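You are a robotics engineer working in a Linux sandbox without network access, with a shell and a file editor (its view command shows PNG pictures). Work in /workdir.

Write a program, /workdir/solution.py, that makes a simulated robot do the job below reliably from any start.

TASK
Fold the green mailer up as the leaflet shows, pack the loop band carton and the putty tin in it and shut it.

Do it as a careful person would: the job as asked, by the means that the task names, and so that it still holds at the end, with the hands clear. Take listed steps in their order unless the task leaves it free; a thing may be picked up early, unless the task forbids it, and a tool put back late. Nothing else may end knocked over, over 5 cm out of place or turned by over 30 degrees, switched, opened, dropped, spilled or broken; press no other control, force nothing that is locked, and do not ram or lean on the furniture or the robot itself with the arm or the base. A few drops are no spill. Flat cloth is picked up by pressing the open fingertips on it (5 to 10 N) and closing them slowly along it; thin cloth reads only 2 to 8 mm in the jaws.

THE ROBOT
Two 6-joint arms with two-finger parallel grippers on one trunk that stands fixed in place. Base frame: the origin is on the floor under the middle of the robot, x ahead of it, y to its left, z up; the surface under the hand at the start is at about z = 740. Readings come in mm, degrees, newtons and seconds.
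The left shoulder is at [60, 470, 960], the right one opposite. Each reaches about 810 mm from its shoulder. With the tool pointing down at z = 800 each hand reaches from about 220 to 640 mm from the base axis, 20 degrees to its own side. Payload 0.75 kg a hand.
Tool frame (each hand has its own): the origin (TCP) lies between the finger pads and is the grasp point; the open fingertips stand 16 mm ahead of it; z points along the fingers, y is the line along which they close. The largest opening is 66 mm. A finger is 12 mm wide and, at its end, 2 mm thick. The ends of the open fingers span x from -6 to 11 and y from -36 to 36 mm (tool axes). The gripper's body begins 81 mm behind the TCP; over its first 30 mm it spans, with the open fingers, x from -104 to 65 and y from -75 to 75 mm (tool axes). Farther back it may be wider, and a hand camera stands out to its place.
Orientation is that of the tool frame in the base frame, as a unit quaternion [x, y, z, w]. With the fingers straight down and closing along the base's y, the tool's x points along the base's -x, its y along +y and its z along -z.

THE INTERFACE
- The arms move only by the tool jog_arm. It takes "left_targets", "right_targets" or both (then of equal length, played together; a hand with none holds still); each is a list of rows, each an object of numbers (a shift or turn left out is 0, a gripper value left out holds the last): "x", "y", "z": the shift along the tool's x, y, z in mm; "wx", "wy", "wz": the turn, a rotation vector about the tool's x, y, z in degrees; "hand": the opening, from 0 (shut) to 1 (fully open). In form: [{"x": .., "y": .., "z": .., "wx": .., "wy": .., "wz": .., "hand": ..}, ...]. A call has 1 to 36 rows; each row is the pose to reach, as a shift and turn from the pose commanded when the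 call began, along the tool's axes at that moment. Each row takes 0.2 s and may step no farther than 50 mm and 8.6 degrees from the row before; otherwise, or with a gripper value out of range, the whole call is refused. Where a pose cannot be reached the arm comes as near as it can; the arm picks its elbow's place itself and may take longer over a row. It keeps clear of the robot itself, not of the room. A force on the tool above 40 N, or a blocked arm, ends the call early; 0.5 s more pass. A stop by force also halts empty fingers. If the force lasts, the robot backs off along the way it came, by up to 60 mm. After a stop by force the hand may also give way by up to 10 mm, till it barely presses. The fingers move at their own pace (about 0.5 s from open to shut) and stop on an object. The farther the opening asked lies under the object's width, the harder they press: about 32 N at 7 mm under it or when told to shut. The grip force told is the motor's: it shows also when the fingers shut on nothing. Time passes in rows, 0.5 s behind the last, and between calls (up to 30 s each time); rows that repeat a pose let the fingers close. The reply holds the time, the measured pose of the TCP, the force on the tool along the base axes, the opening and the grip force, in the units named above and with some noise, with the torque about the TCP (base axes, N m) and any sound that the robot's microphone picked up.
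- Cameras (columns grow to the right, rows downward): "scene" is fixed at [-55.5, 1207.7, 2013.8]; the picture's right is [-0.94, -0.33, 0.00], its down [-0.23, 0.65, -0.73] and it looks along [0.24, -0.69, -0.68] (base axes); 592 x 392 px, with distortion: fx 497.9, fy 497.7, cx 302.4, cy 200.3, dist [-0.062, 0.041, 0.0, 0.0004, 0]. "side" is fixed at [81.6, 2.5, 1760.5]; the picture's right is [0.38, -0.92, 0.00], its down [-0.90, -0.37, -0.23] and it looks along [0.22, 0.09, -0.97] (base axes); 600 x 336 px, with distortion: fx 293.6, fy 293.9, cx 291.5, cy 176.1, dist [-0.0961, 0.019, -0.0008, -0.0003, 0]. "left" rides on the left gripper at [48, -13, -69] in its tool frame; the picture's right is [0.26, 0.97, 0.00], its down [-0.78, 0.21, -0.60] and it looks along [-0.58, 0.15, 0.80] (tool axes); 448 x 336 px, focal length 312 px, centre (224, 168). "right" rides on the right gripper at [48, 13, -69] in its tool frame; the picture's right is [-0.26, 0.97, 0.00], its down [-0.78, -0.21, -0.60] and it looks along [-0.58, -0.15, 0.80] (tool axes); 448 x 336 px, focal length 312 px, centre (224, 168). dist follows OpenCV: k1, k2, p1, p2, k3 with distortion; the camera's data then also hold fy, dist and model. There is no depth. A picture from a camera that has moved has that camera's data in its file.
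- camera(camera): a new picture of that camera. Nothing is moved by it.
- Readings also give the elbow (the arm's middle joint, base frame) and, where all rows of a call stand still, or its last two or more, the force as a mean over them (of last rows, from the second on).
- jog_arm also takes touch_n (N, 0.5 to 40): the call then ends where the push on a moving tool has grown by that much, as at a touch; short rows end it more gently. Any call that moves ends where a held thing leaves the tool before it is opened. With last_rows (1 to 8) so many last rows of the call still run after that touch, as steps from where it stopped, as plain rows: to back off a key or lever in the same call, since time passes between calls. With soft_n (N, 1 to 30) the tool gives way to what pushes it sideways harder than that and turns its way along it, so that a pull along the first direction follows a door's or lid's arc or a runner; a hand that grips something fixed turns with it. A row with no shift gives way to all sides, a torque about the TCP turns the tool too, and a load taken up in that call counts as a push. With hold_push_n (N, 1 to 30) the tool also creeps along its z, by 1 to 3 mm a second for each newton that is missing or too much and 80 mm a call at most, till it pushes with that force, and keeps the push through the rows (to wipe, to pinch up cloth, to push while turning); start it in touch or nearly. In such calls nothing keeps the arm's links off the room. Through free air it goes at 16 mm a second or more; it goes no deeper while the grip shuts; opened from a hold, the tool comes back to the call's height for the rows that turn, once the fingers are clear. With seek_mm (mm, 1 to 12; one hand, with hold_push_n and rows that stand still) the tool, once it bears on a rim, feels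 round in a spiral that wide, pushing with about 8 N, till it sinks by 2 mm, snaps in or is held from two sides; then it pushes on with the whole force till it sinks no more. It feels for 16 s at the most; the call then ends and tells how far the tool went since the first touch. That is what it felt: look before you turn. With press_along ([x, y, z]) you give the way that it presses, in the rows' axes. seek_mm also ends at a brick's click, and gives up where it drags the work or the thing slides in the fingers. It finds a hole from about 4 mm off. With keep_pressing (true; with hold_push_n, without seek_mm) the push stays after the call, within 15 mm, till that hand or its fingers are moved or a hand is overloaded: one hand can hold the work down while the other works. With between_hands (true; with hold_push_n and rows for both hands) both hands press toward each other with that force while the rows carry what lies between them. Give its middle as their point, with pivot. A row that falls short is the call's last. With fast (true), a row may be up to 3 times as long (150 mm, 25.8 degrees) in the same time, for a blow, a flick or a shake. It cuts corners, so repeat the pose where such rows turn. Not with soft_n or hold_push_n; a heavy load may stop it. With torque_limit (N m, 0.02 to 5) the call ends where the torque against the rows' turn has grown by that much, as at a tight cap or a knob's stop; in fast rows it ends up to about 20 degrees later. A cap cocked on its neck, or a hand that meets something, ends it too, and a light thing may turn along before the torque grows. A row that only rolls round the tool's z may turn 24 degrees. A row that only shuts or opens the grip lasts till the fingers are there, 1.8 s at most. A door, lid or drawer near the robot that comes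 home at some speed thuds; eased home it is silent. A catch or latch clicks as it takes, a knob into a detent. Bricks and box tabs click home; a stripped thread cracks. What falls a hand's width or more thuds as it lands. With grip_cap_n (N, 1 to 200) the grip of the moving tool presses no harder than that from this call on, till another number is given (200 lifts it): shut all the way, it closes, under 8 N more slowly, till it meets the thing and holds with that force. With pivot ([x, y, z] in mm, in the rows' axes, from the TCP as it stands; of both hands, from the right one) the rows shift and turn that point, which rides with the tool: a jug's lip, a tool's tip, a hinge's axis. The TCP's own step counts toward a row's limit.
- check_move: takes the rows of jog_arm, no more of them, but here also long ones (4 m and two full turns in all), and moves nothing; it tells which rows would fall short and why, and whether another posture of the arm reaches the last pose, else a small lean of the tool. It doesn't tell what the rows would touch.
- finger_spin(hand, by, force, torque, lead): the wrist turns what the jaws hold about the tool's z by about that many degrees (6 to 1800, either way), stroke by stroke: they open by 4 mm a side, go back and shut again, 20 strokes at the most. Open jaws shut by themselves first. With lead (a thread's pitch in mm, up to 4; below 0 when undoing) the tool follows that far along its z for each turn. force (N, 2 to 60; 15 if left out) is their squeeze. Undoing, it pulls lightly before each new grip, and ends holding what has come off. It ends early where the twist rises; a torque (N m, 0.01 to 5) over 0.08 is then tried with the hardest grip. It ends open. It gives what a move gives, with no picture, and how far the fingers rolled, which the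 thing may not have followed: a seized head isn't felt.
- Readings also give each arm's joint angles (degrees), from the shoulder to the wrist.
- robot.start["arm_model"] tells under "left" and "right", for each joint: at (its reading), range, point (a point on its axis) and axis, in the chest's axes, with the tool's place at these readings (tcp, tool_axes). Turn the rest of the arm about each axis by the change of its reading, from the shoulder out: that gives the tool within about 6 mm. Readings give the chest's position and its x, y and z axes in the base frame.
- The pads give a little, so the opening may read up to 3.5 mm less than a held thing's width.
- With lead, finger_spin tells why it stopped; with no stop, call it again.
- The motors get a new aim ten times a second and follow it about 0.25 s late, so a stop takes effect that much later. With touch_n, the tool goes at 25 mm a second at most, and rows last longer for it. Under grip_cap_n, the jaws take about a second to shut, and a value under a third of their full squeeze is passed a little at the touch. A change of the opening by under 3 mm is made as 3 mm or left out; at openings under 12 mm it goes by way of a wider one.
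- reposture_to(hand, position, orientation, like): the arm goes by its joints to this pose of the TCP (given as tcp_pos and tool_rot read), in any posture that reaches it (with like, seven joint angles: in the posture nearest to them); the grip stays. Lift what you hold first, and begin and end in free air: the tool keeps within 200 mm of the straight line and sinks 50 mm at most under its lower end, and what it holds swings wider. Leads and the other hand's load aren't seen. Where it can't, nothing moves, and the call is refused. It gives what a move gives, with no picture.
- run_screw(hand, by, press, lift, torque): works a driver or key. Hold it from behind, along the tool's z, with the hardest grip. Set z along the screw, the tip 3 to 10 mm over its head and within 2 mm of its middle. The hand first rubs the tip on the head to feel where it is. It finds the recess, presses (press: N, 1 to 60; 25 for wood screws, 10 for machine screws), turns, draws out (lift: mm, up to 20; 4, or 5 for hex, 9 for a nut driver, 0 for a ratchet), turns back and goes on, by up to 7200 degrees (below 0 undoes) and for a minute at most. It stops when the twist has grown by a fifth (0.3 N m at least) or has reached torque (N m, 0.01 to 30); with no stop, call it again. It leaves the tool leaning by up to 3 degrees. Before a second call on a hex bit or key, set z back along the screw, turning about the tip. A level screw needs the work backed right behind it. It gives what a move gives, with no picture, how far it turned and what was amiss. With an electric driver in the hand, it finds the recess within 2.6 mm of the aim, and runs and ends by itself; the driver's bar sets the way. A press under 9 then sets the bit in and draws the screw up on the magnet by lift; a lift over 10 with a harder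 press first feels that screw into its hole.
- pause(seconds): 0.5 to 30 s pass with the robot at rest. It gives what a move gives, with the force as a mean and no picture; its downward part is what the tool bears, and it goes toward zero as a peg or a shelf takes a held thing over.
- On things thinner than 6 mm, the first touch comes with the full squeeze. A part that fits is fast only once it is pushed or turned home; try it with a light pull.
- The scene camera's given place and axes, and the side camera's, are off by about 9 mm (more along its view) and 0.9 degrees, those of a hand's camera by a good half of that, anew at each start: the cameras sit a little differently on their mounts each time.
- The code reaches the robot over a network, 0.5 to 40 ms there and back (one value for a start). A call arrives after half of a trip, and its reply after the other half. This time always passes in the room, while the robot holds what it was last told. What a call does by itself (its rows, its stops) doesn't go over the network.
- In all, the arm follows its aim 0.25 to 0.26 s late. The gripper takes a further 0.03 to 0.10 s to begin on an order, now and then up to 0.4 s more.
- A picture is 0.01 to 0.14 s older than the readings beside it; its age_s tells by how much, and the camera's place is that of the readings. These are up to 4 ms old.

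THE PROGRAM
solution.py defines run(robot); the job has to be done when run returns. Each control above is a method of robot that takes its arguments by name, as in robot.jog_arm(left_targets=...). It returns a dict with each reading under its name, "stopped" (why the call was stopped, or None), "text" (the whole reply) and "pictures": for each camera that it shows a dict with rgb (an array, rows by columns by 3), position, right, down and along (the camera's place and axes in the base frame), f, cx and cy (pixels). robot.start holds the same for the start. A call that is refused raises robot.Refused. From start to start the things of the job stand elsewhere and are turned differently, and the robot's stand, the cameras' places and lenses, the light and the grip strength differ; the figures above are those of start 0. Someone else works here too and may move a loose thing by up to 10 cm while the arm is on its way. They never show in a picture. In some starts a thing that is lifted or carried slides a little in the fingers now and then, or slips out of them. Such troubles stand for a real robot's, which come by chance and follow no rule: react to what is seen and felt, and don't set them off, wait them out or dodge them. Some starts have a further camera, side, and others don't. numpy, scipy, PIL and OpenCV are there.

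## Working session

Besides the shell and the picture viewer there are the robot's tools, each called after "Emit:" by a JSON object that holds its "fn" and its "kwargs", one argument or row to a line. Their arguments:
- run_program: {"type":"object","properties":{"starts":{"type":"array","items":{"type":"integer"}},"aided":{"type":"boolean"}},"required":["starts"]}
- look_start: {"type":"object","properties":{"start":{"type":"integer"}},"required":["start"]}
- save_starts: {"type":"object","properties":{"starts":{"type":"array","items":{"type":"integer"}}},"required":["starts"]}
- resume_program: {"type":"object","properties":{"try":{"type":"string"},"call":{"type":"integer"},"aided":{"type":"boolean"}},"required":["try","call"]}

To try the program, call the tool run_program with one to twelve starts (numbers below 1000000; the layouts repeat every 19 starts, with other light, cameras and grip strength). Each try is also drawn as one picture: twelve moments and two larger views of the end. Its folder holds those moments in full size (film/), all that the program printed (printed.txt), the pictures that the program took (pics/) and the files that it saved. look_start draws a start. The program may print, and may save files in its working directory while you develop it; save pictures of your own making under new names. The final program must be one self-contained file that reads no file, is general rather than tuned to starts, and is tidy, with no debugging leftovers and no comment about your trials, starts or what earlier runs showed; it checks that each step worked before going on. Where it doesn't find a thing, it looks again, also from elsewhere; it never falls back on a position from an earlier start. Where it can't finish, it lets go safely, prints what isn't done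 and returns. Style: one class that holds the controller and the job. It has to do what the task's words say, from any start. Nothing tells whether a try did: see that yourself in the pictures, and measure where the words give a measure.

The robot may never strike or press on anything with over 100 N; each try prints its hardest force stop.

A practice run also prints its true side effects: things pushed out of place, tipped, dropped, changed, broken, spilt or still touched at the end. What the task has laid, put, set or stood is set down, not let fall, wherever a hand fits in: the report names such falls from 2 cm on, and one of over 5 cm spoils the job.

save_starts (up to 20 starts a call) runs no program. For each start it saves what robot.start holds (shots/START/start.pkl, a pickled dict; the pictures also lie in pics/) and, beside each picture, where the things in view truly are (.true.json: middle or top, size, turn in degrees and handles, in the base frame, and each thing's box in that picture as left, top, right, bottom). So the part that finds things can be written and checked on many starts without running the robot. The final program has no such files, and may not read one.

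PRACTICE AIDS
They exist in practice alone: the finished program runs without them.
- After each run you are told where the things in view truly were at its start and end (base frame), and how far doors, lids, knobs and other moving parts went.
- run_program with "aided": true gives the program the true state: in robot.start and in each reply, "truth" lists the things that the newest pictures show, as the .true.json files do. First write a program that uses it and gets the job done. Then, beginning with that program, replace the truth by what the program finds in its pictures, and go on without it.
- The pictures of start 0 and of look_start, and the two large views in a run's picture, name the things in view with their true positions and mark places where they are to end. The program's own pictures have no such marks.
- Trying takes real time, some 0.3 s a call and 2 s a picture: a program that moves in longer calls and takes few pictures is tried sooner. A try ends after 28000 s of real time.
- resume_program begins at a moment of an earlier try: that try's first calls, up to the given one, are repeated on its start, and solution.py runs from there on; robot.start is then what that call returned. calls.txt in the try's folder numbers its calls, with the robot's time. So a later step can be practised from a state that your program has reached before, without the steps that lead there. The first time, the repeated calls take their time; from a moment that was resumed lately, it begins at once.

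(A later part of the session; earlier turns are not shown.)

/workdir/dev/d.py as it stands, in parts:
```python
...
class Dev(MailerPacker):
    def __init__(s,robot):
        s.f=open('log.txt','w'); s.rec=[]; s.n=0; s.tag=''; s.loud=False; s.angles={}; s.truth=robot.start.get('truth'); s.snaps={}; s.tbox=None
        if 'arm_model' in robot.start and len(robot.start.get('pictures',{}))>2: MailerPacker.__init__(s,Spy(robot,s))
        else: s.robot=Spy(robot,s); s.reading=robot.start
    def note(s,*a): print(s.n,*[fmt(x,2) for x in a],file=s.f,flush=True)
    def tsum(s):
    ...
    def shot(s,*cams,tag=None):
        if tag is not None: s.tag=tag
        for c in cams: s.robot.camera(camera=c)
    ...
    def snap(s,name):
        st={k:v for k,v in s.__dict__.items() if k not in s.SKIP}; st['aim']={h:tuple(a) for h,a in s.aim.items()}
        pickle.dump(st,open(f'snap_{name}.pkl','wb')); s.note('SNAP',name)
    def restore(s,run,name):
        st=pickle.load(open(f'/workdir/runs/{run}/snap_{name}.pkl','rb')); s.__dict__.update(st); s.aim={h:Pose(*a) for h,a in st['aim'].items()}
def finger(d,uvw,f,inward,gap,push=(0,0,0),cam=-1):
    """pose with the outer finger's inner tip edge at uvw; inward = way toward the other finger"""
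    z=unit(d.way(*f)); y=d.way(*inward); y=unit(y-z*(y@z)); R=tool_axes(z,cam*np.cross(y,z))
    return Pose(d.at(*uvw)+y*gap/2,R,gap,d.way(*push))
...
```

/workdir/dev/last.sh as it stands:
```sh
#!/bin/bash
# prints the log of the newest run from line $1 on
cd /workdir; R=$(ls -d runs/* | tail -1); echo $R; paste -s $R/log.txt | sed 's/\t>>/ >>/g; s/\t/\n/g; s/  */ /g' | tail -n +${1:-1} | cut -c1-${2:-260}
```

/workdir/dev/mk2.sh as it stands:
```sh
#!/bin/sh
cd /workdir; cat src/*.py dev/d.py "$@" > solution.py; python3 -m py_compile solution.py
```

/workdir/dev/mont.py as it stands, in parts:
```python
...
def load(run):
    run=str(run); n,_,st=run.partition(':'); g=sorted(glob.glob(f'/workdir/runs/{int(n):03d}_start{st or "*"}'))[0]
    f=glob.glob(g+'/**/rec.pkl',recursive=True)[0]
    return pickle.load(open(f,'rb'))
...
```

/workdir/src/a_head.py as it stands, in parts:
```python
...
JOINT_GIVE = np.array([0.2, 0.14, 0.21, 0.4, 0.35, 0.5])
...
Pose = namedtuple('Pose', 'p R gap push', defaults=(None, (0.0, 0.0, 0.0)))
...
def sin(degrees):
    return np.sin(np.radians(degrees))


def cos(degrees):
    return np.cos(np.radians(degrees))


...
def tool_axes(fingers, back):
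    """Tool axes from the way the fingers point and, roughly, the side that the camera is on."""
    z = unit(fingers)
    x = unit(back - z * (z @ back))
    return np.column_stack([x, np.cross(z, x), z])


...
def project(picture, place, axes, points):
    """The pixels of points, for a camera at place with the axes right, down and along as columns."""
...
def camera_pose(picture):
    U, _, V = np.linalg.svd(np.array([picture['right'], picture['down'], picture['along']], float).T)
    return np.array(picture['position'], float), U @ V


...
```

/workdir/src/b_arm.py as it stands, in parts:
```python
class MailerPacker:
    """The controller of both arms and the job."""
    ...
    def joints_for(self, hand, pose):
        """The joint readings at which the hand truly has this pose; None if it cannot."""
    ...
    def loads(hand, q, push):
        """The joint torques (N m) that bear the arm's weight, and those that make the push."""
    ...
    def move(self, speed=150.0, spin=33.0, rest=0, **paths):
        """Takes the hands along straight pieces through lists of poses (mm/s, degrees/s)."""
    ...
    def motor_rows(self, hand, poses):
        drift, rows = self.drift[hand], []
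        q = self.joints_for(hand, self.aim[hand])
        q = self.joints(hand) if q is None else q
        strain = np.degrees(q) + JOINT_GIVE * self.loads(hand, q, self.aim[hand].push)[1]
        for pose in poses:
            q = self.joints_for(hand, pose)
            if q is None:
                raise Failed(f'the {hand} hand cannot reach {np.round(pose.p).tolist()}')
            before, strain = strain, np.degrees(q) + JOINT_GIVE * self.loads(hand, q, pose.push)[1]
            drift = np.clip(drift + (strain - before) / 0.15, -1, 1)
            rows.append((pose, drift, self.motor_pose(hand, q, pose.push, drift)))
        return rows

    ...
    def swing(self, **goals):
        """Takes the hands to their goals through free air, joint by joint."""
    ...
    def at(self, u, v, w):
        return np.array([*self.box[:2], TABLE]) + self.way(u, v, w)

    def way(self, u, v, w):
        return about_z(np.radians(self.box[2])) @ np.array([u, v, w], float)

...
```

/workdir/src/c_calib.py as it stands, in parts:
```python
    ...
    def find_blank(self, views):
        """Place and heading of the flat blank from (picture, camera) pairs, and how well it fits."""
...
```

Emit:
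{"fn": "resume_program", "kwargs": {
  "try": "012_start16",
  "call": 39,
  "aided": true
}}

```text
start 16: the program ran to its end; ended at 80 s after 14 calls; force stops 0; side effects: pack box back is still touched; picture: runs/017_start16/film.png
truly, at the start (base frame, mm): green mailer middle [311.0, -11.0, 741.0], turned -88.0 degrees; loop band carton middle [234.0, 358.0, 749.0], turned -5.0 degrees; green mailer inside top [315.0, -11.0, 743.0], turned -88.0 degrees; putty tin middle [430.0, -255.0, 749.0], turned 87.0 degrees; green mailer right outer wall middle [314.0, -141.0, 741.0], turned to 0.0 degrees (shut 90.0, open 0.0); green mailer right back ear middle [406.0, -131.0, 741.0], turned to 0.0 degrees (shut 90.0, open 0.0); green mailer right wall top middle [315.0, -176.0, 741.0], turned to 0.0 degrees (shut 90.0, open 0.0); green mailer back wall middle [404.0, -8.0, 741.0], turned to -0.0 degrees (shut 90.0, open 0.0); green mailer right inner wall middle [316.0, -210.0, 741.0], turned to 0.0 degrees (shut 90.0, open 0.0); green mailer right front ear middle [222.0, -136.0, 741.0], turned to -0.0 degrees (shut 90.0, open 0.0); green mailer front wall middle [218.0, -13.0, 741.0], turned to 0.0 degrees (shut 90.0, open 0.0); green mailer left outer wall middle [307.0, 119.0, 741.0], turned to 0.0 degrees (shut 90.0, open 0.0); green mailer left wall top middle [306.0, 154.0, 741.0], turned to 0.0 degrees (shut 90.0, open 0.0); green mailer left back ear middle [399.0, 114.0, 741.0], turned to 0.0 degrees (shut 90.0, open 0.0); green mailer left inner wall middle [305.0, 188.0, 741.0], turned to 0.0 degrees (shut 90.0, open 0.0); green mailer right lid wing middle [499.0, -116.0, 741.0], turned to 0.0 degrees (shut 90.0, open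 0.0)
truly, at the end (base frame, mm): green mailer middle [316.0, -4.0, 742.0], turned -90.0 degrees; loop band carton middle [234.0, 358.0, 749.0], turned -5.0 degrees; green mailer inside top [320.0, -4.0, 743.0], turned -90.0 degrees; putty tin middle [430.0, -255.0, 749.0], turned 87.0 degrees; green mailer back wall middle [409.0, -3.0, 741.0], turned to 0.0 degrees (shut 90.0, open 0.0); green mailer right back ear middle [408.0, -126.0, 742.0], turned to 0.1 degrees (shut 90.0, open 0.0); green mailer lid middle [500.0, -3.0, 741.0], turned to 0.0 degrees (shut 90.0, open 0.0); green mailer right lid wing middle [501.0, -114.0, 742.0], turned to 0.1 degrees (shut 90.0, open 0.0); green mailer left back ear middle [407.0, 119.0, 744.0], turned to 4.6 degrees (shut 90.0, open 0.0); green mailer right outer wall middle [316.0, -134.0, 742.0], turned to 0.0 degrees (shut 90.0, open 0.0); green mailer right wall top middle [316.0, -169.0, 742.0], turned to -0.0 degrees (shut 90.0, open 0.0); green mailer left outer wall middle [315.0, 126.0, 742.0], turned to 0.0 degrees (shut 90.0, open 0.0); green mailer left lid wing middle [501.0, 107.0, 742.0], turned to 0.0 degrees (shut 90.0, open 0.0); green mailer left wall top middle [315.0, 161.0, 742.0], turned to -0.0 degrees (shut 90.0, open 0.0); green mailer right inner wall middle [316.0, -203.0, 742.0], turned to -0.0 degrees (shut 90.0, open 0.0); green mailer left inner wall middle [315.0, 196.0, 742.0], turned to -0.0 degrees (shut 90.0, open 0.0)
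truly, parts that move: green mailer right outer wall turns from 90 (shut) to 0 (open) degrees: 0 at the start, 0 to 0 on the way, 0 at the end; green mailer right back ear turns from 90 (shut) to 0 (open) degrees: 0 at the start, 0 to 0.1 on the way, 0.1 at the end; green mailer right wall top turns from 90 (shut) to 0 (open) degrees: 0 at the start, 0 to 0 on the way, -0 at the end; green mailer back wall turns from 90 (shut) to 0 (open) degrees: -0 at the start, -0 to -0 on the way, 0 at the end; green mailer right inner wall turns from 90 (shut) to 0 (open) degrees: 0 at the start, 0 to 0 on the way, -0 at the end; green mailer right front ear turns from 90 (shut) to 0 (open) degrees: -0 at the start, -0 to -0 on the way, -0 at the end; green mailer front wall turns from 90 (shut) to 0 (open) degrees: 0 at the start, 0 to 0 on the way, 0 at the end; green mailer left outer wall turns from 90 (shut) to 0 (open) degrees: 0 at the start, 0 to 0.1 on the way, 0 at the end
```

```bash
cd /workdir && dev/last.sh; python3 dev/mont.py 17 cam=left c=3
```

```text
runs/017_start16
40 l 87,124,49 e -0.4,-1.2,-1.4 F -8,7,3 g66 | r 87,-40,50 e 0.6,-0.9,-0.1 F -7,-6,4 g0 @311,-11,741 y2 t0
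41 l 87,124,17 e 0.2,-2.3,0.8 F 2,-1,4 g66 | r 87,-40,12 e 1.8,-0.3,-0.5 F -5,-6,6 g0 @311,-11,741 y2 t0
42 l 87,124,10 e -1.5,-0.5,-0.0 F -4,3,8 g66 | r 87,-40,4 e 0.1,-1.3,-0.2 F -5,-5,21 g0 @311,-10,742 y2 t0
43 r 87,-35,4 e 2.0,-3.1,-0.5 F -8,-12,16 g0 @313,-7,742 y2 t0
44 cam left @313,-7,742 y2 t0
45 l 87,119,47 e -2.9,-6.3,-0.2 F 10,-8,-7 g66 @315,-5,742 y0 t0 LBE:4.5
46 cam left @315,-5,742 y0 t0 LBE:4.5
47 l 87,101,75 e -5.7,-0.5,-7.0 F 2,-2,4 g66 @316,-5,742 y0 t0 LBE:4.5
48 cam left @316,-5,742 y0 t0 LBE:4.5
49 l 87,86,84 e -4.5,2.7,-10.7 F 1,-1,5 g66 @316,-5,742 y0 t0 LBE:4.5
50 cam left @316,-5,742 y0 t0 LBE:4.5
51 l 87,90,107 e -0.5,0.3,0.4 F 6,-4,-6 g66 @316,-4,742 y0 t0 LBE:4.5
52 cam left @316,-4,742 y0 t0 LBE:4.5
53 @316,-4,742 y0 t0 LBE:4.6
(672, 1344, 3)
```

View /workdir/dev/a.png

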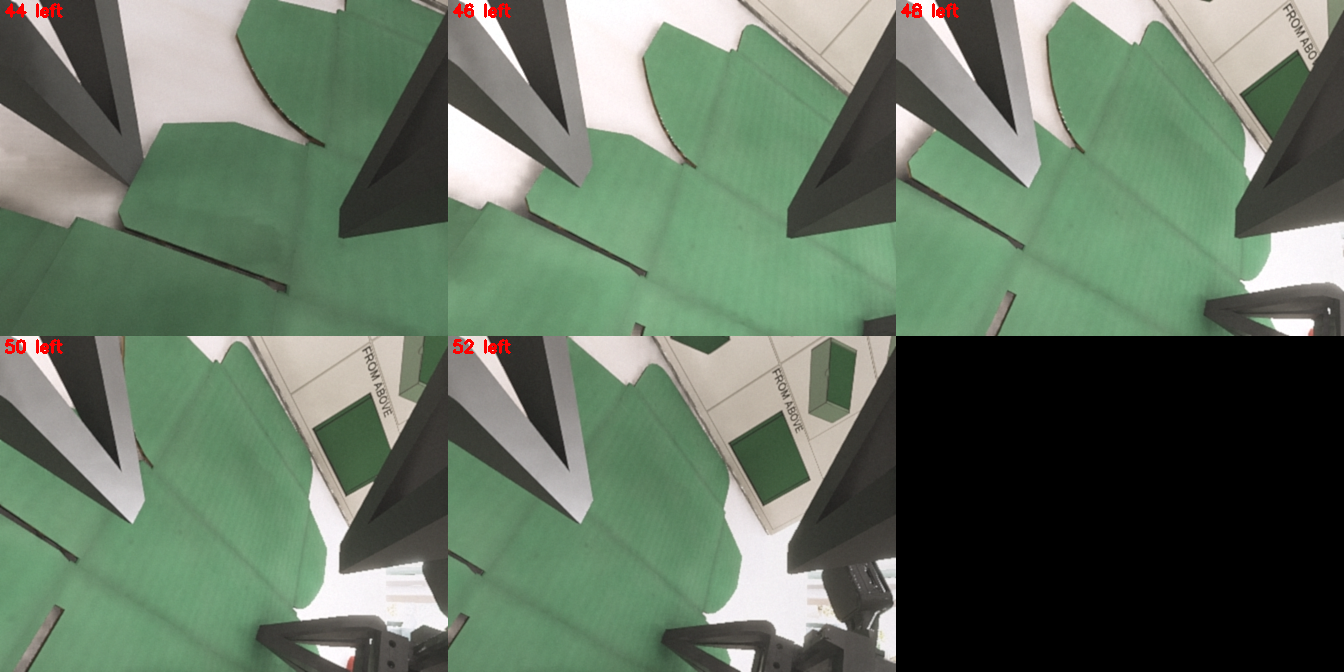

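```bash
cd /workdir && python3 - <<'E'
p='/workdir/src/b_arm.py'; s=open(p).read()
s=s.replace('''        strain = np.degrees(q) + JOINT_GIVE * self.loads(hand, q, self.aim[hand].push)[1]
        for pose in poses:
            q = self.joints_for(hand, pose)
''','''        for pose in poses:
            before, q = q, self.joints_for(hand, pose)
''').replace('''            before, strain = strain, np.degrees(q) + JOINT_GIVE * self.loads(hand, q, pose.push)[1]
            drift = np.clip(drift + (strain - before) / 0.15, -1, 1)
''','''            drift = np.clip(drift + np.degrees(q - before) / 0.15, -1, 1)
''')
open(p,'w').write(s)
E
cat > dev/e9.py <<'E'
def main(d):
    d.restore('012_start16','cal'); d.loud=True
    Rr=tool_axes(d.way(.1,.55,-.83),d.way(-1,0,0))
    def L(th,r,e,F,w=0,gap=66,dn=0):
        return finger(d,(87,95+r*cos(th),r*sin(th)+w+1.5*(1-cos(th))),(0,-cos(e),-sin(e)),(0,-1,1),gap,(0,-F*cos(th),-F*sin(th)-dn))
    e=75; r0=61
    d.swing(left=L(0,r0,e,0,40),right=Pose(d.at(87,-40,50),Rr,0))
    d.move(left=L(0,r0,e,0,8),right=Pose(d.at(87,-40,12),Rr,0),speed=60)
    hold=Pose(d.at(87,-40,4),Rr,0,d.way(0,0,-14))
    d.move(left=L(0,r0,e,0,1,dn=2),right=hold,speed=20,rest=1)
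    hold=hold._replace(p=d.at(87,-35,4),push=d.way(0,10,-16))
    d.move(right=hold,speed=8,rest=2)
    d.shot('left')
    d.move(left=[L(0,r0,e,12,1,dn=2)]*2)
    for t in (1,3,5,8,11,14,17,20,24,28,32,36,40):
        b=d.angles['LBE']; d.move(left=L(t,r0,e-t*.5,12),speed=40)
        if d.angles['LBE']<b-1: break
    d.move(left=L(t,80,e-t*.5,0),speed=40)
    d.move(right=hold._replace(push=d.way(0,0,-14)))
    d.shot('left'); a=d.angles['LBE']
    d.box=d.box+[*(d.tbox-[311,-11,2])]; d.snap('ear')
    if a<3: return
    def P(th,r,e=35): return finger(d,(87,95+r*cos(th)+1.5*sin(th),max(2,1.5+r*sin(th)-1.5*cos(th))),(0,-cos(e),-sin(e)),(0,-1,1),66)
    d.move(left=[P(20,80,50),P(0,75,50),P(0,50,50)],speed=30)
    for th in (15,30,45,60,75,90,110,130,150):
        b=d.angles['LBE']
        d.move(left=[P(t,48,max(30,50-t)) for t in np.arange(max(0,b-15),th+1,5)],speed=40,rest=1)
        d.move(left=[P(t,48,max(30,50-t)) for t in np.arange(th,max(-1,th-50),-5)],speed=40,rest=1)
        if th in (30,90): d.shot('left')
    d.shot('left','side')
    d.reading=d.robot.pause(seconds=30); d.note(d.tsum())
E
dev/mk2.sh dev/e9.py
```

```text
(no output)
```

Emit:
{"fn": "resume_program", "kwargs": {
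  "try": "012_start16",
  "call": 39,
  "aided": true
}}

```text
start 16: the program ran to its end; ended at 161 s after 45 calls; force stops 0; side effects: pack box back is still touched; pack box left back ear is still touched; picture: runs/018_start16/film.png
truly, at the start (base frame, mm): green mailer middle [311.0, -11.0, 741.0], turned -88.0 degrees; loop band carton middle [234.0, 358.0, 749.0], turned -5.0 degrees; green mailer inside top [315.0, -11.0, 743.0], turned -88.0 degrees; putty tin middle [430.0, -255.0, 749.0], turned 87.0 degrees; green mailer right outer wall middle [314.0, -141.0, 741.0], turned to 0.0 degrees (shut 90.0, open 0.0); green mailer right back ear middle [406.0, -131.0, 741.0], turned to 0.0 degrees (shut 90.0, open 0.0); green mailer right wall top middle [315.0, -176.0, 741.0], turned to 0.0 degrees (shut 90.0, open 0.0); green mailer back wall middle [404.0, -8.0, 741.0], turned to -0.0 degrees (shut 90.0, open 0.0); green mailer right inner wall middle [316.0, -210.0, 741.0], turned to 0.0 degrees (shut 90.0, open 0.0); green mailer right front ear middle [222.0, -136.0, 741.0], turned to -0.0 degrees (shut 90.0, open 0.0); green mailer front wall middle [218.0, -13.0, 741.0], turned to 0.0 degrees (shut 90.0, open 0.0); green mailer left outer wall middle [307.0, 119.0, 741.0], turned to 0.0 degrees (shut 90.0, open 0.0); green mailer left wall top middle [306.0, 154.0, 741.0], turned to 0.0 degrees (shut 90.0, open 0.0); green mailer left back ear middle [399.0, 114.0, 741.0], turned to 0.0 degrees (shut 90.0, open 0.0); green mailer left inner wall middle [305.0, 188.0, 741.0], turned to 0.0 degrees (shut 90.0, open 0.0); green mailer right lid wing middle [499.0, -116.0, 741.0], turned to 0.0 degrees (shut 90.0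, open 0.0)
truly, at the end (base frame, mm): green mailer middle [315.0, -5.0, 742.0], turned -89.0 degrees; loop band carton middle [234.0, 358.0, 749.0], turned -5.0 degrees; green mailer inside top [319.0, -5.0, 743.0], turned -89.0 degrees; putty tin middle [430.0, -255.0, 749.0], turned 87.0 degrees; green mailer back wall middle [408.0, -4.0, 741.0], turned to 0.0 degrees (shut 90.0, open 0.0); green mailer left back ear middle [405.0, 84.0, 768.0], turned to 103.7 degrees (shut 90.0, open 0.0); green mailer right back ear middle [408.0, -127.0, 742.0], turned to 0.1 degrees (shut 90.0, open 0.0); green mailer lid middle [499.0, -3.0, 741.0], turned to 0.0 degrees (shut 90.0, open 0.0); green mailer right lid wing middle [501.0, -114.0, 742.0], turned to 0.1 degrees (shut 90.0, open 0.0); green mailer right outer wall middle [316.0, -135.0, 742.0], turned to 0.0 degrees (shut 90.0, open 0.0); green mailer left lid wing middle [499.0, 107.0, 742.0], turned to 0.0 degrees (shut 90.0, open 0.0); green mailer left outer wall middle [313.0, 125.0, 742.0], turned to 0.0 degrees (shut 90.0, open 0.0); green mailer right wall top middle [316.0, -170.0, 742.0], turned to -0.0 degrees (shut 90.0, open 0.0); green mailer left wall top middle [313.0, 160.0, 742.0], turned to -0.0 degrees (shut 90.0, open 0.0); green mailer left inner wall middle [313.0, 194.0, 742.0], turned to -0.0 degrees (shut 90.0, open 0.0); green mailer right inner wall middle [317.0, -204.0, 742.0], turned to -0.0 degrees (shut 90.0, open 0.0)
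truly, parts that move: green mailer right outer wall turns from 90 (shut) to 0 (open) degrees: 0 at the start, 0 to 0 on the way, 0 at the end; green mailer right back ear turns from 90 (shut) to 0 (open) degrees: 0 at the start, 0 to 0.1 on the way, 0.1 at the end; green mailer right wall top turns from 90 (shut) to 0 (open) degrees: 0 at the start, 0 to 0 on the way, -0 at the end; green mailer back wall turns from 90 (shut) to 0 (open) degrees: -0 at the start, -0 to -0 on the way, 0 at the end; green mailer right inner wall turns from 90 (shut) to 0 (open) degrees: 0 at the start, 0 to 0 on the way, -0 at the end; green mailer right front ear turns from 90 (shut) to 0 (open) degrees: -0 at the start, -0 to -0 on the way, -0 at the end; green mailer front wall turns from 90 (shut) to 0 (open) degrees: 0 at the start, 0 to 0 on the way, 0 at the end; green mailer left outer wall turns from 90 (shut) to 0 (open) degrees: 0 at the start, 0 to 0 on the way, 0 at the end
```

```bash
cd /workdir && dev/last.sh 5; python3 dev/mont.py 18 cam=left c=3
```

```text
runs/018_start16
44 cam left @313,-7,742 y2 t0
45 l 87,124,10 e -0.7,-0.9,0.2 F -7,10,7 g66 @313,-7,742 y2 t0
46 l 87,124,10 e 0.1,-1.0,-0.2 F 2,3,-2 g66 @313,-7,742 y1 t0
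47 l 87,124,13 e 3.4,-0.8,-0.9 F 10,-4,-8 g66 @314,-6,742 y1 t0 LBE:1.3
48 l 87,124,15 e 3.5,-0.9,0.6 F 10,-5,-6 g66 @314,-6,742 y1 t0 LBE:4.9
49 l 87,124,19 e 3.9,-0.8,0.2 F 10,-5,-7 g66 @314,-6,742 y1 t0 LBE:7.3
50 l 87,124,23 e 3.6,-0.6,0.0 F 10,-4,-6 g66 @314,-6,742 y1 t0 LBE:10.6
51 l 87,124,27 e 3.7,-0.3,-0.4 F 11,-5,-7 g66 @314,-6,742 y1 t0 LBE:13.4
52 l 87,123,31 e 3.5,-0.1,-1.0 F 10,-5,-8 g66 @314,-6,742 y1 t0 LBE:15.9
53 l 87,122,35 e 3.7,-0.5,-0.4 F 12,-5,-7 g66 @314,-6,742 y1 t0 LBE:20
54 l 87,121,40 e 3.6,-0.2,0.0 F 12,-5,-6 g66 @314,-6,742 y1 t0 LBE:24.4
55 l 87,120,45 e 3.5,-0.0,-1.0 F 10,-4,-6 g66 @314,-6,742 y1 t0 LBE:27.9
56 l 87,118,50 e 2.9,0.1,-0.3 F 11,-4,-6 g66 @314,-6,742 y1 t0 LBE:31.9
57 l 87,117,54 e -1.0,-1.8,-1.2 F 10,-7,-6 g66 @314,-6,742 y1 t0 LBE:10.3
58 l 87,132,65 e 1.7,-1.7,1.2 F 9,-6,-7 g66 @314,-6,742 y1 t0 LBE:10.3
59 r 87,-35,4 e 3.7,-1.9,-0.1 F -3,-4,13 g0 @315,-5,742 y1 t0 LBE:10.3
60 cam left @315,-5,742 y1 t0 LBE:10.3
60 SNAP ear
61 l 87,120,23 e -0.7,-0.1,0.4 F -8,6,5 g66 @315,-5,742 y1 t0 LBE:10.3
62 l 87,123,40 e 1.7,-0.6,-0.3 F 1,-2,3 g66 @315,-5,742 y1 t0 LBE:17.3
63 l 87,118,23 e 0.6,-0.6,0.3 F -1,0,-7 g66 @315,-5,742 y1 t0 LBE:12.5
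64 l 87,121,53 e 0.7,1.5,-1.8 F 6,-3,-10 g66 @315,-5,742 y1 t0 LBE:26.5
65 l 87,118,23 e -0.4,-0.7,0.4 F -0,1,-7 g66 @315,-5,742 y1 t0 LBE:12.7
66 cam left @315,-5,742 y1 t0 LBE:12.7
67 l 87,114,63 e 1.6,2.0,-0.7 F -2,3,-8 g66 @315,-5,742 y1 t0 LBE:41.6
68 l 87,118,23 e 1.2,-0.8,0.6 F -2,1,-6 g66 @315,-5,742 y1 t0 LBE:18
69 l 87,105,70 e 1.3,2.5,-1.9 F 0,2,-8 g66 @315,-5,742 y1 t0 LBE:52.8
70 l 87,123,40 e 0.7,0.2,-1.1 F -1,2,-8 g66 @315,-5,742 y1 t0 LBE:24.7
71 l 87,93,76 e 0.8,2.6,-1.0 F -1,2,-8 g66 @315,-5,742 y1 t0 LBE:70.3
72 l 87,121,53 e 1.2,-1.0,0.5 F 1,-1,3 g66 @315,-5,742 y1 t0 LBE:34
73 l 87,81,78 e 2.5,2.3,-1.3 F -9,5,5 g66 @315,-5,742 y1 t0 LBE:85.2
74 l 87,114,63 e 1.5,-0.6,0.8 F 1,-2,4 g66 @315,-5,742 y1 t0 LBE:45.2
75 cam left @315,-5,742 y1 t0 LBE:45.2
76 l 87,63,76 e 1.9,2.2,0.4 F -9,7,5 g66 @315,-5,742 y1 t0 LBE:107
77 l 87,100,73 e 2.2,-1.1,1.7 F 6,-4,-6 g66 @315,-5,742 y1 t0 LBE:66.3
78 l 87,51,70 e 1.7,1.0,0.1 F -7,7,5 g66 @315,-5,742 y1 t0 LBE:124.8
79 l 87,84,78 e 2.0,-0.5,0.3 F 9,-7,-8 g66 @315,-5,742 y1 t0 LBE:84.9
80 l 87,38,55 e 2.1,0.6,1.7 F -7,6,5 g66 @315,-5,742 y1 t0 LBE:149.4
81 l 87,68,77 e 1.0,-0.9,0.7 F 10,-5,-8 g66 @315,-5,742 y1 t0 LBE:105.2
82 cam left @315,-5,742 y1 t0 LBE:105.2
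83 cam side @315,-5,742 y1 t0 LBE:105.2
84 @315,-5,742 y1 t0 LBE:103.7
(672, 1344, 3)
```

```bash
cd /workdir && head -3 runs/018_start16/calls.txt; tail -2 runs/018_start16/calls.txt
cat > dev/e10.py <<'E'
def main(d):
    d.restore('018_start16','ear'); d.loud=False
    def P(th,r,e=35): return finger(d,(87,95+r*cos(th)+1.5*sin(th),max(2,1.5+r*sin(th)-1.5*cos(th))),(0,-cos(e),-sin(e)),(0,-1,1),66)
    def Q(t): return P(t,48,max(30,50-t) if t<120 else 30+(t-120)*.6)
    d.move(left=[P(20,80,50),P(0,75,50),P(0,50,50)],speed=30)
    now=0
    for th,wait in ((60,0),(60,0),(60,0),(60,20),(80,0),(95,0),(95,0),(95,0),(95,30),(95,30),(115,0),(135,0),(135,20),(155,0),(170,0),(170,10),(178,0)):
        d.move(left=[Q(t) for t in np.linspace(now,th,12)[1:]],speed=80,rest=1); top=d.angles['LBE']
        if wait: d.reading=d.robot.pause(seconds=wait)
        now=th*.45-12
        d.move(left=[Q(t) for t in np.linspace(th,now,12)[1:]],speed=80,rest=1); a=d.angles['LBE']
        d.reading=d.robot.pause(seconds=3); d.note(th,'wait',wait,'top',top,'set',a,'after 3s',d.angles['LBE'],'finger',now)
    d.shot('left','side')
    d.reading=d.robot.pause(seconds=30); d.note(d.tsum())
E
dev/mk2.sh dev/e10.py
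```

```text
1 0.8 s reposture_to
2 1.5 s reposture_to
3 4.6 s jog_arm
83 130.2 s camera
84 160.7 s pause
```

Emit:
{"fn": "resume_program", "kwargs": {
  "try": "018_start16",
  "call": 60,
  "aided": true
}}

```text
start 16: the program ran to its end; ended at 380 s after 60 calls; force stops 0; side effects: pack box back is still touched; picture: runs/019_start16/film.png
truly, at the start (base frame, mm): green mailer middle [311.0, -11.0, 741.0], turned -88.0 degrees; loop band carton middle [234.0, 358.0, 749.0], turned -5.0 degrees; green mailer inside top [315.0, -11.0, 743.0], turned -88.0 degrees; putty tin middle [430.0, -255.0, 749.0], turned 87.0 degrees; green mailer right outer wall middle [314.0, -141.0, 741.0], turned to 0.0 degrees (shut 90.0, open 0.0); green mailer right back ear middle [406.0, -131.0, 741.0], turned to 0.0 degrees (shut 90.0, open 0.0); green mailer right wall top middle [315.0, -176.0, 741.0], turned to 0.0 degrees (shut 90.0, open 0.0); green mailer back wall middle [404.0, -8.0, 741.0], turned to -0.0 degrees (shut 90.0, open 0.0); green mailer right inner wall middle [316.0, -210.0, 741.0], turned to 0.0 degrees (shut 90.0, open 0.0); green mailer right front ear middle [222.0, -136.0, 741.0], turned to -0.0 degrees (shut 90.0, open 0.0); green mailer front wall middle [218.0, -13.0, 741.0], turned to 0.0 degrees (shut 90.0, open 0.0); green mailer left outer wall middle [307.0, 119.0, 741.0], turned to 0.0 degrees (shut 90.0, open 0.0); green mailer left wall top middle [306.0, 154.0, 741.0], turned to 0.0 degrees (shut 90.0, open 0.0); green mailer left back ear middle [399.0, 114.0, 741.0], turned to 0.0 degrees (shut 90.0, open 0.0); green mailer left inner wall middle [305.0, 188.0, 741.0], turned to 0.0 degrees (shut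 90.0, open 0.0); green mailer right lid wing middle [499.0, -116.0, 741.0], turned to 0.0 degrees (shut 90.0, open 0.0)
truly, at the end (base frame, mm): green mailer middle [315.0, -5.0, 742.0], turned -89.0 degrees; loop band carton middle [234.0, 358.0, 749.0], turned -5.0 degrees; green mailer inside top [319.0, -5.0, 743.0], turned -89.0 degrees; putty tin middle [430.0, -255.0, 749.0], turned 87.0 degrees; green mailer back wall middle [408.0, -4.0, 741.0], turned to 0.0 degrees (shut 90.0, open 0.0); green mailer left back ear middle [406.0, 85.0, 768.0], turned to 102.8 degrees (shut 90.0, open 0.0); green mailer right back ear middle [408.0, -126.0, 742.0], turned to 0.1 degrees (shut 90.0, open 0.0); green mailer lid middle [499.0, -3.0, 741.0], turned to 0.0 degrees (shut 90.0, open 0.0); green mailer right lid wing middle [501.0, -113.0, 742.0], turned to 0.1 degrees (shut 90.0, open 0.0); green mailer right outer wall middle [316.0, -135.0, 742.0], turned to 0.0 degrees (shut 90.0, open 0.0); green mailer left outer wall middle [313.0, 125.0, 742.0], turned to 0.0 degrees (shut 90.0, open 0.0); green mailer left lid wing middle [499.0, 107.0, 742.0], turned to 0.1 degrees (shut 90.0, open 0.0); green mailer left wall top middle [313.0, 160.0, 742.0], turned to -0.0 degrees (shut 90.0, open 0.0); green mailer right wall top middle [316.0, -170.0, 742.0], turned to -0.0 degrees (shut 90.0, open 0.0); green mailer left inner wall middle [313.0, 194.0, 742.0], turned to -0.0 degrees (shut 90.0, open 0.0); green mailer right inner wall middle [317.0, -204.0, 742.0], turned to -0.0 degrees (shut 90.0, open 0.0)
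truly, parts that move: green mailer right outer wall turns from 90 (shut) to 0 (open) degrees: 0 at the start, 0 to 0 on the way, 0 at the end; green mailer right back ear turns from 90 (shut) to 0 (open) degrees: 0 at the start, 0 to 0.1 on the way, 0.1 at the end; green mailer right wall top turns from 90 (shut) to 0 (open) degrees: 0 at the start, 0 to 0 on the way, -0 at the end; green mailer back wall turns from 90 (shut) to 0 (open) degrees: -0 at the start, -0 to -0 on the way, 0 at the end; green mailer right inner wall turns from 90 (shut) to 0 (open) degrees: 0 at the start, 0 to 0 on the way, -0 at the end; green mailer right front ear turns from 90 (shut) to 0 (open) degrees: -0 at the start, -0 to -0 on the way, -0 at the end; green mailer front wall turns from 90 (shut) to 0 (open) degrees: 0 at the start, 0 to 0 on the way, -0 at the end; green mailer left outer wall turns from 90 (shut) to 0 (open) degrees: 0 at the start, 0 to 0 on the way, 0 at the end
```

```bash
cd /workdir && dev/last.sh
```

```text
runs/019_start16
64 60 wait 0 top 56.20 set 25.90 after 3s 25.90 finger 15.00
67 60 wait 0 top 55.80 set 27.40 after 3s 27.40 finger 15.00
70 60 wait 0 top 56.90 set 28.70 after 3s 28.70 finger 15.00
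74 60 wait 20 top 55.90 set 34.30 after 3s 34.30 finger 15.00
77 80 wait 0 top 77.40 set 38.00 after 3s 38.00 finger 24.00
80 95 wait 0 top 93.00 set 45.50 after 3s 45.50 finger 30.75
83 95 wait 0 top 92.70 set 47.70 after 3s 47.70 finger 30.75
86 95 wait 0 top 92.10 set 49.20 after 3s 49.20 finger 30.75
90 95 wait 30 top 93.20 set 55.30 after 3s 55.30 finger 30.75
94 95 wait 30 top 92.70 set 55.30 after 3s 55.30 finger 30.75
97 115 wait 0 top 114.50 set 59.70 after 3s 59.70 finger 39.75
100 135 wait 0 top 134.00 set 67.50 after 3s 67.50 finger 48.75
104 135 wait 20 top 133.10 set 79.50 after 3s 79.50 finger 48.75
107 155 wait 0 top 155.60 set 84.80 after 3s 84.80 finger 57.75
110 170 wait 0 top 171.00 set 91.20 after 3s 91.20 finger 64.50
114 170 wait 10 top 170.80 set 102.40 after 3s 102.40 finger 64.50
117 178 wait 0 top 172.00 set 102.80 after 3s 102.80 finger 68.10
120 @315,-5,742 y1 t0 LBE:102.8
```

```bash
cd /workdir
python3 dev/mont.py 3 cam=right c=3 s=1.1
```

```text
(740, 1479, 3)
```

View /workdir/dev/a.png

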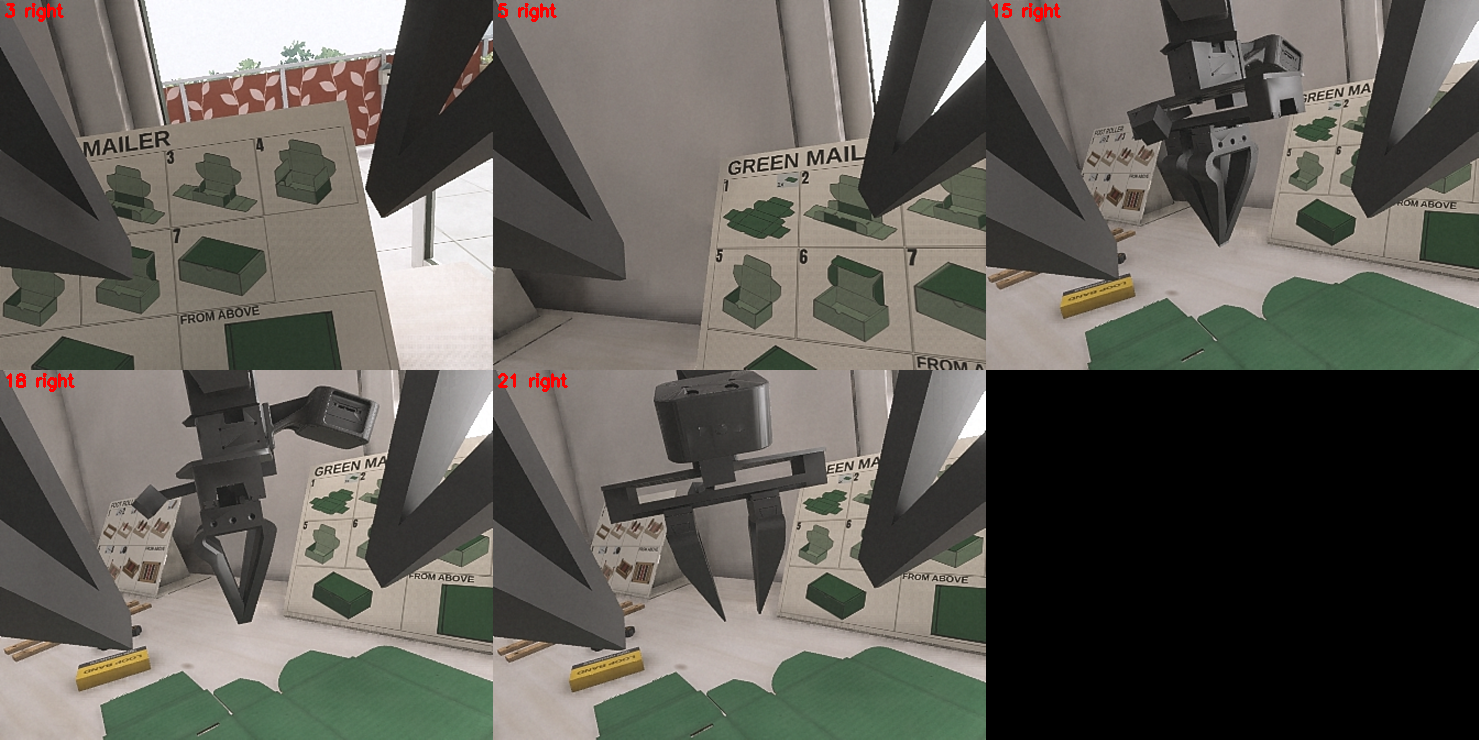

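```bash
cd /workdir && cat > dev/core.py <<'E'
import pickle,sys,json,glob
exec(''.join(open(f).read() for f in sorted(glob.glob('/workdir/src/*.py'))))
exec(open('/workdir/dev/d.py').read())
sys.path.insert(0,'/workdir/dev')
from mont import load
np.set_printoptions(precision=1,suppress=True,linewidth=200)
class Stub:
    Refused=Exception
def stub(k):
    r=Stub(); r.start=pickle.load(open(f'/workdir/shots/{k}/start.pkl','rb')); m=MailerPacker(r); m.note=lambda *a:None; return m
def truth(k):
    o={}
    for f in glob.glob(f'/workdir/shots/{k}/pics/*.true.json'):
        j=json.load(open(f))
        for x in (j['things'] if isinstance(j,dict) else j): o.setdefault(x['name'],x)
    return o
E
cat > dev/t2.py <<'E'
from core import *
ims=[]
for k in range(19):
    m=stub(k); T=truth(k); t=T['green mailer']; p=m.robot.start['pictures']['side']; cam=camera_pose(p)
    b,s=m.find_blank([(p,cam)]); off=np.r_[b[:2]-t['centre'][:2],0]
    Yy,Xx=np.meshgrid(np.arange(560,-560,-3.6),np.arange(800,100,-3.6)); q=project(p,*cam,np.stack([Xx,Yy,Xx*0+740],-1)+off).astype(np.float32)
    im=cv2.remap(p['rgb'][:,:,::-1],q[...,0],q[...,1],cv2.INTER_LINEAR); im=np.clip(im*(130/np.percentile(im,70)),0,255).astype(np.uint8)
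    for x in (175,650): cv2.line(im,(0,int((800-x)/3.6)),(400,int((800-x)/3.6)),(0,0,255))
    cv2.putText(im,str(k),(4,16),0,.6,(0,255,255),2); ims.append(im)
    print(k,t['centre'][:2],t['yaw']+90,'carton',T['loop band carton']['centre'][:2],T['loop band carton']['yaw'],'tin',T['putty tin']['centre'][:2])
ims.append(ims[0]*0)
cv2.imwrite('dev/a.png',np.vstack([np.hstack(ims[i:i+5]) for i in range(0,20,5)]))
E
python3 dev/t2.py
```

```text
0 [348.0, 68.0] -17.0 carton [416.0, 370.0] 153.0 tin [296.0, -256.0]
1 [303.0, 65.0] -12.0 carton [302.0, 439.0] 100.0 tin [421.0, -266.0]
2 [350.0, 25.0] -34.0 carton [395.0, 333.0] 117.0 tin [337.0, -236.0]
3 [319.0, 31.0] 20.0 carton [475.0, 318.0] -75.0 tin [238.0, -265.0]
4 [273.0, 41.0] 2.0 carton [268.0, 416.0] 51.0 tin [453.0, -277.0]
5 [325.0, 42.0] -34.0 carton [378.0, 310.0] 173.0 tin [369.0, -231.0]
6 [314.0, 20.0] -24.0 carton [304.0, 412.0] 12.0 tin [384.0, -285.0]
7 [256.0, 30.0] 24.0 carton [318.0, 348.0] 154.0 tin [349.0, -255.0]
8 [327.0, 32.0] 26.0 carton [442.0, 305.0] 152.0 tin [386.0, -280.0]
9 [272.0, -114.0] -6.0 carton [332.0, 306.0] -82.0 tin [398.0, -368.0]
10 [308.0, -12.0] 14.0 carton [435.0, 308.0] 94.0 tin [603.0, -268.0]
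11 [296.0, -4.0] 2.0 carton [330.0, 305.0] 8.0 tin [463.0, -272.0]
12 [305.0, -42.0] -15.0 carton [244.0, 296.0] -20.0 tin [368.0, -322.0]
13 [306.0, 11.0] 16.0 carton [222.0, 337.0] -33.0 tin [533.0, -242.0]
14 [281.0, 88.0] -19.0 carton [303.0, 402.0] -133.0 tin [317.0, -344.0]
15 [256.0, 21.0] -19.0 carton [217.0, 363.0] -98.0 tin [345.0, -275.0]
16 [311.0, -11.0] 2.0 carton [234.0, 358.0] -5.0 tin [430.0, -255.0]
17 [337.0, 22.0] -39.0 carton [335.0, 343.0] -140.0 tin [423.0, -277.0]
18 [324.0, -86.0] 12.0 carton [348.0, 343.0] 99.0 tin [562.0, -261.0]
```

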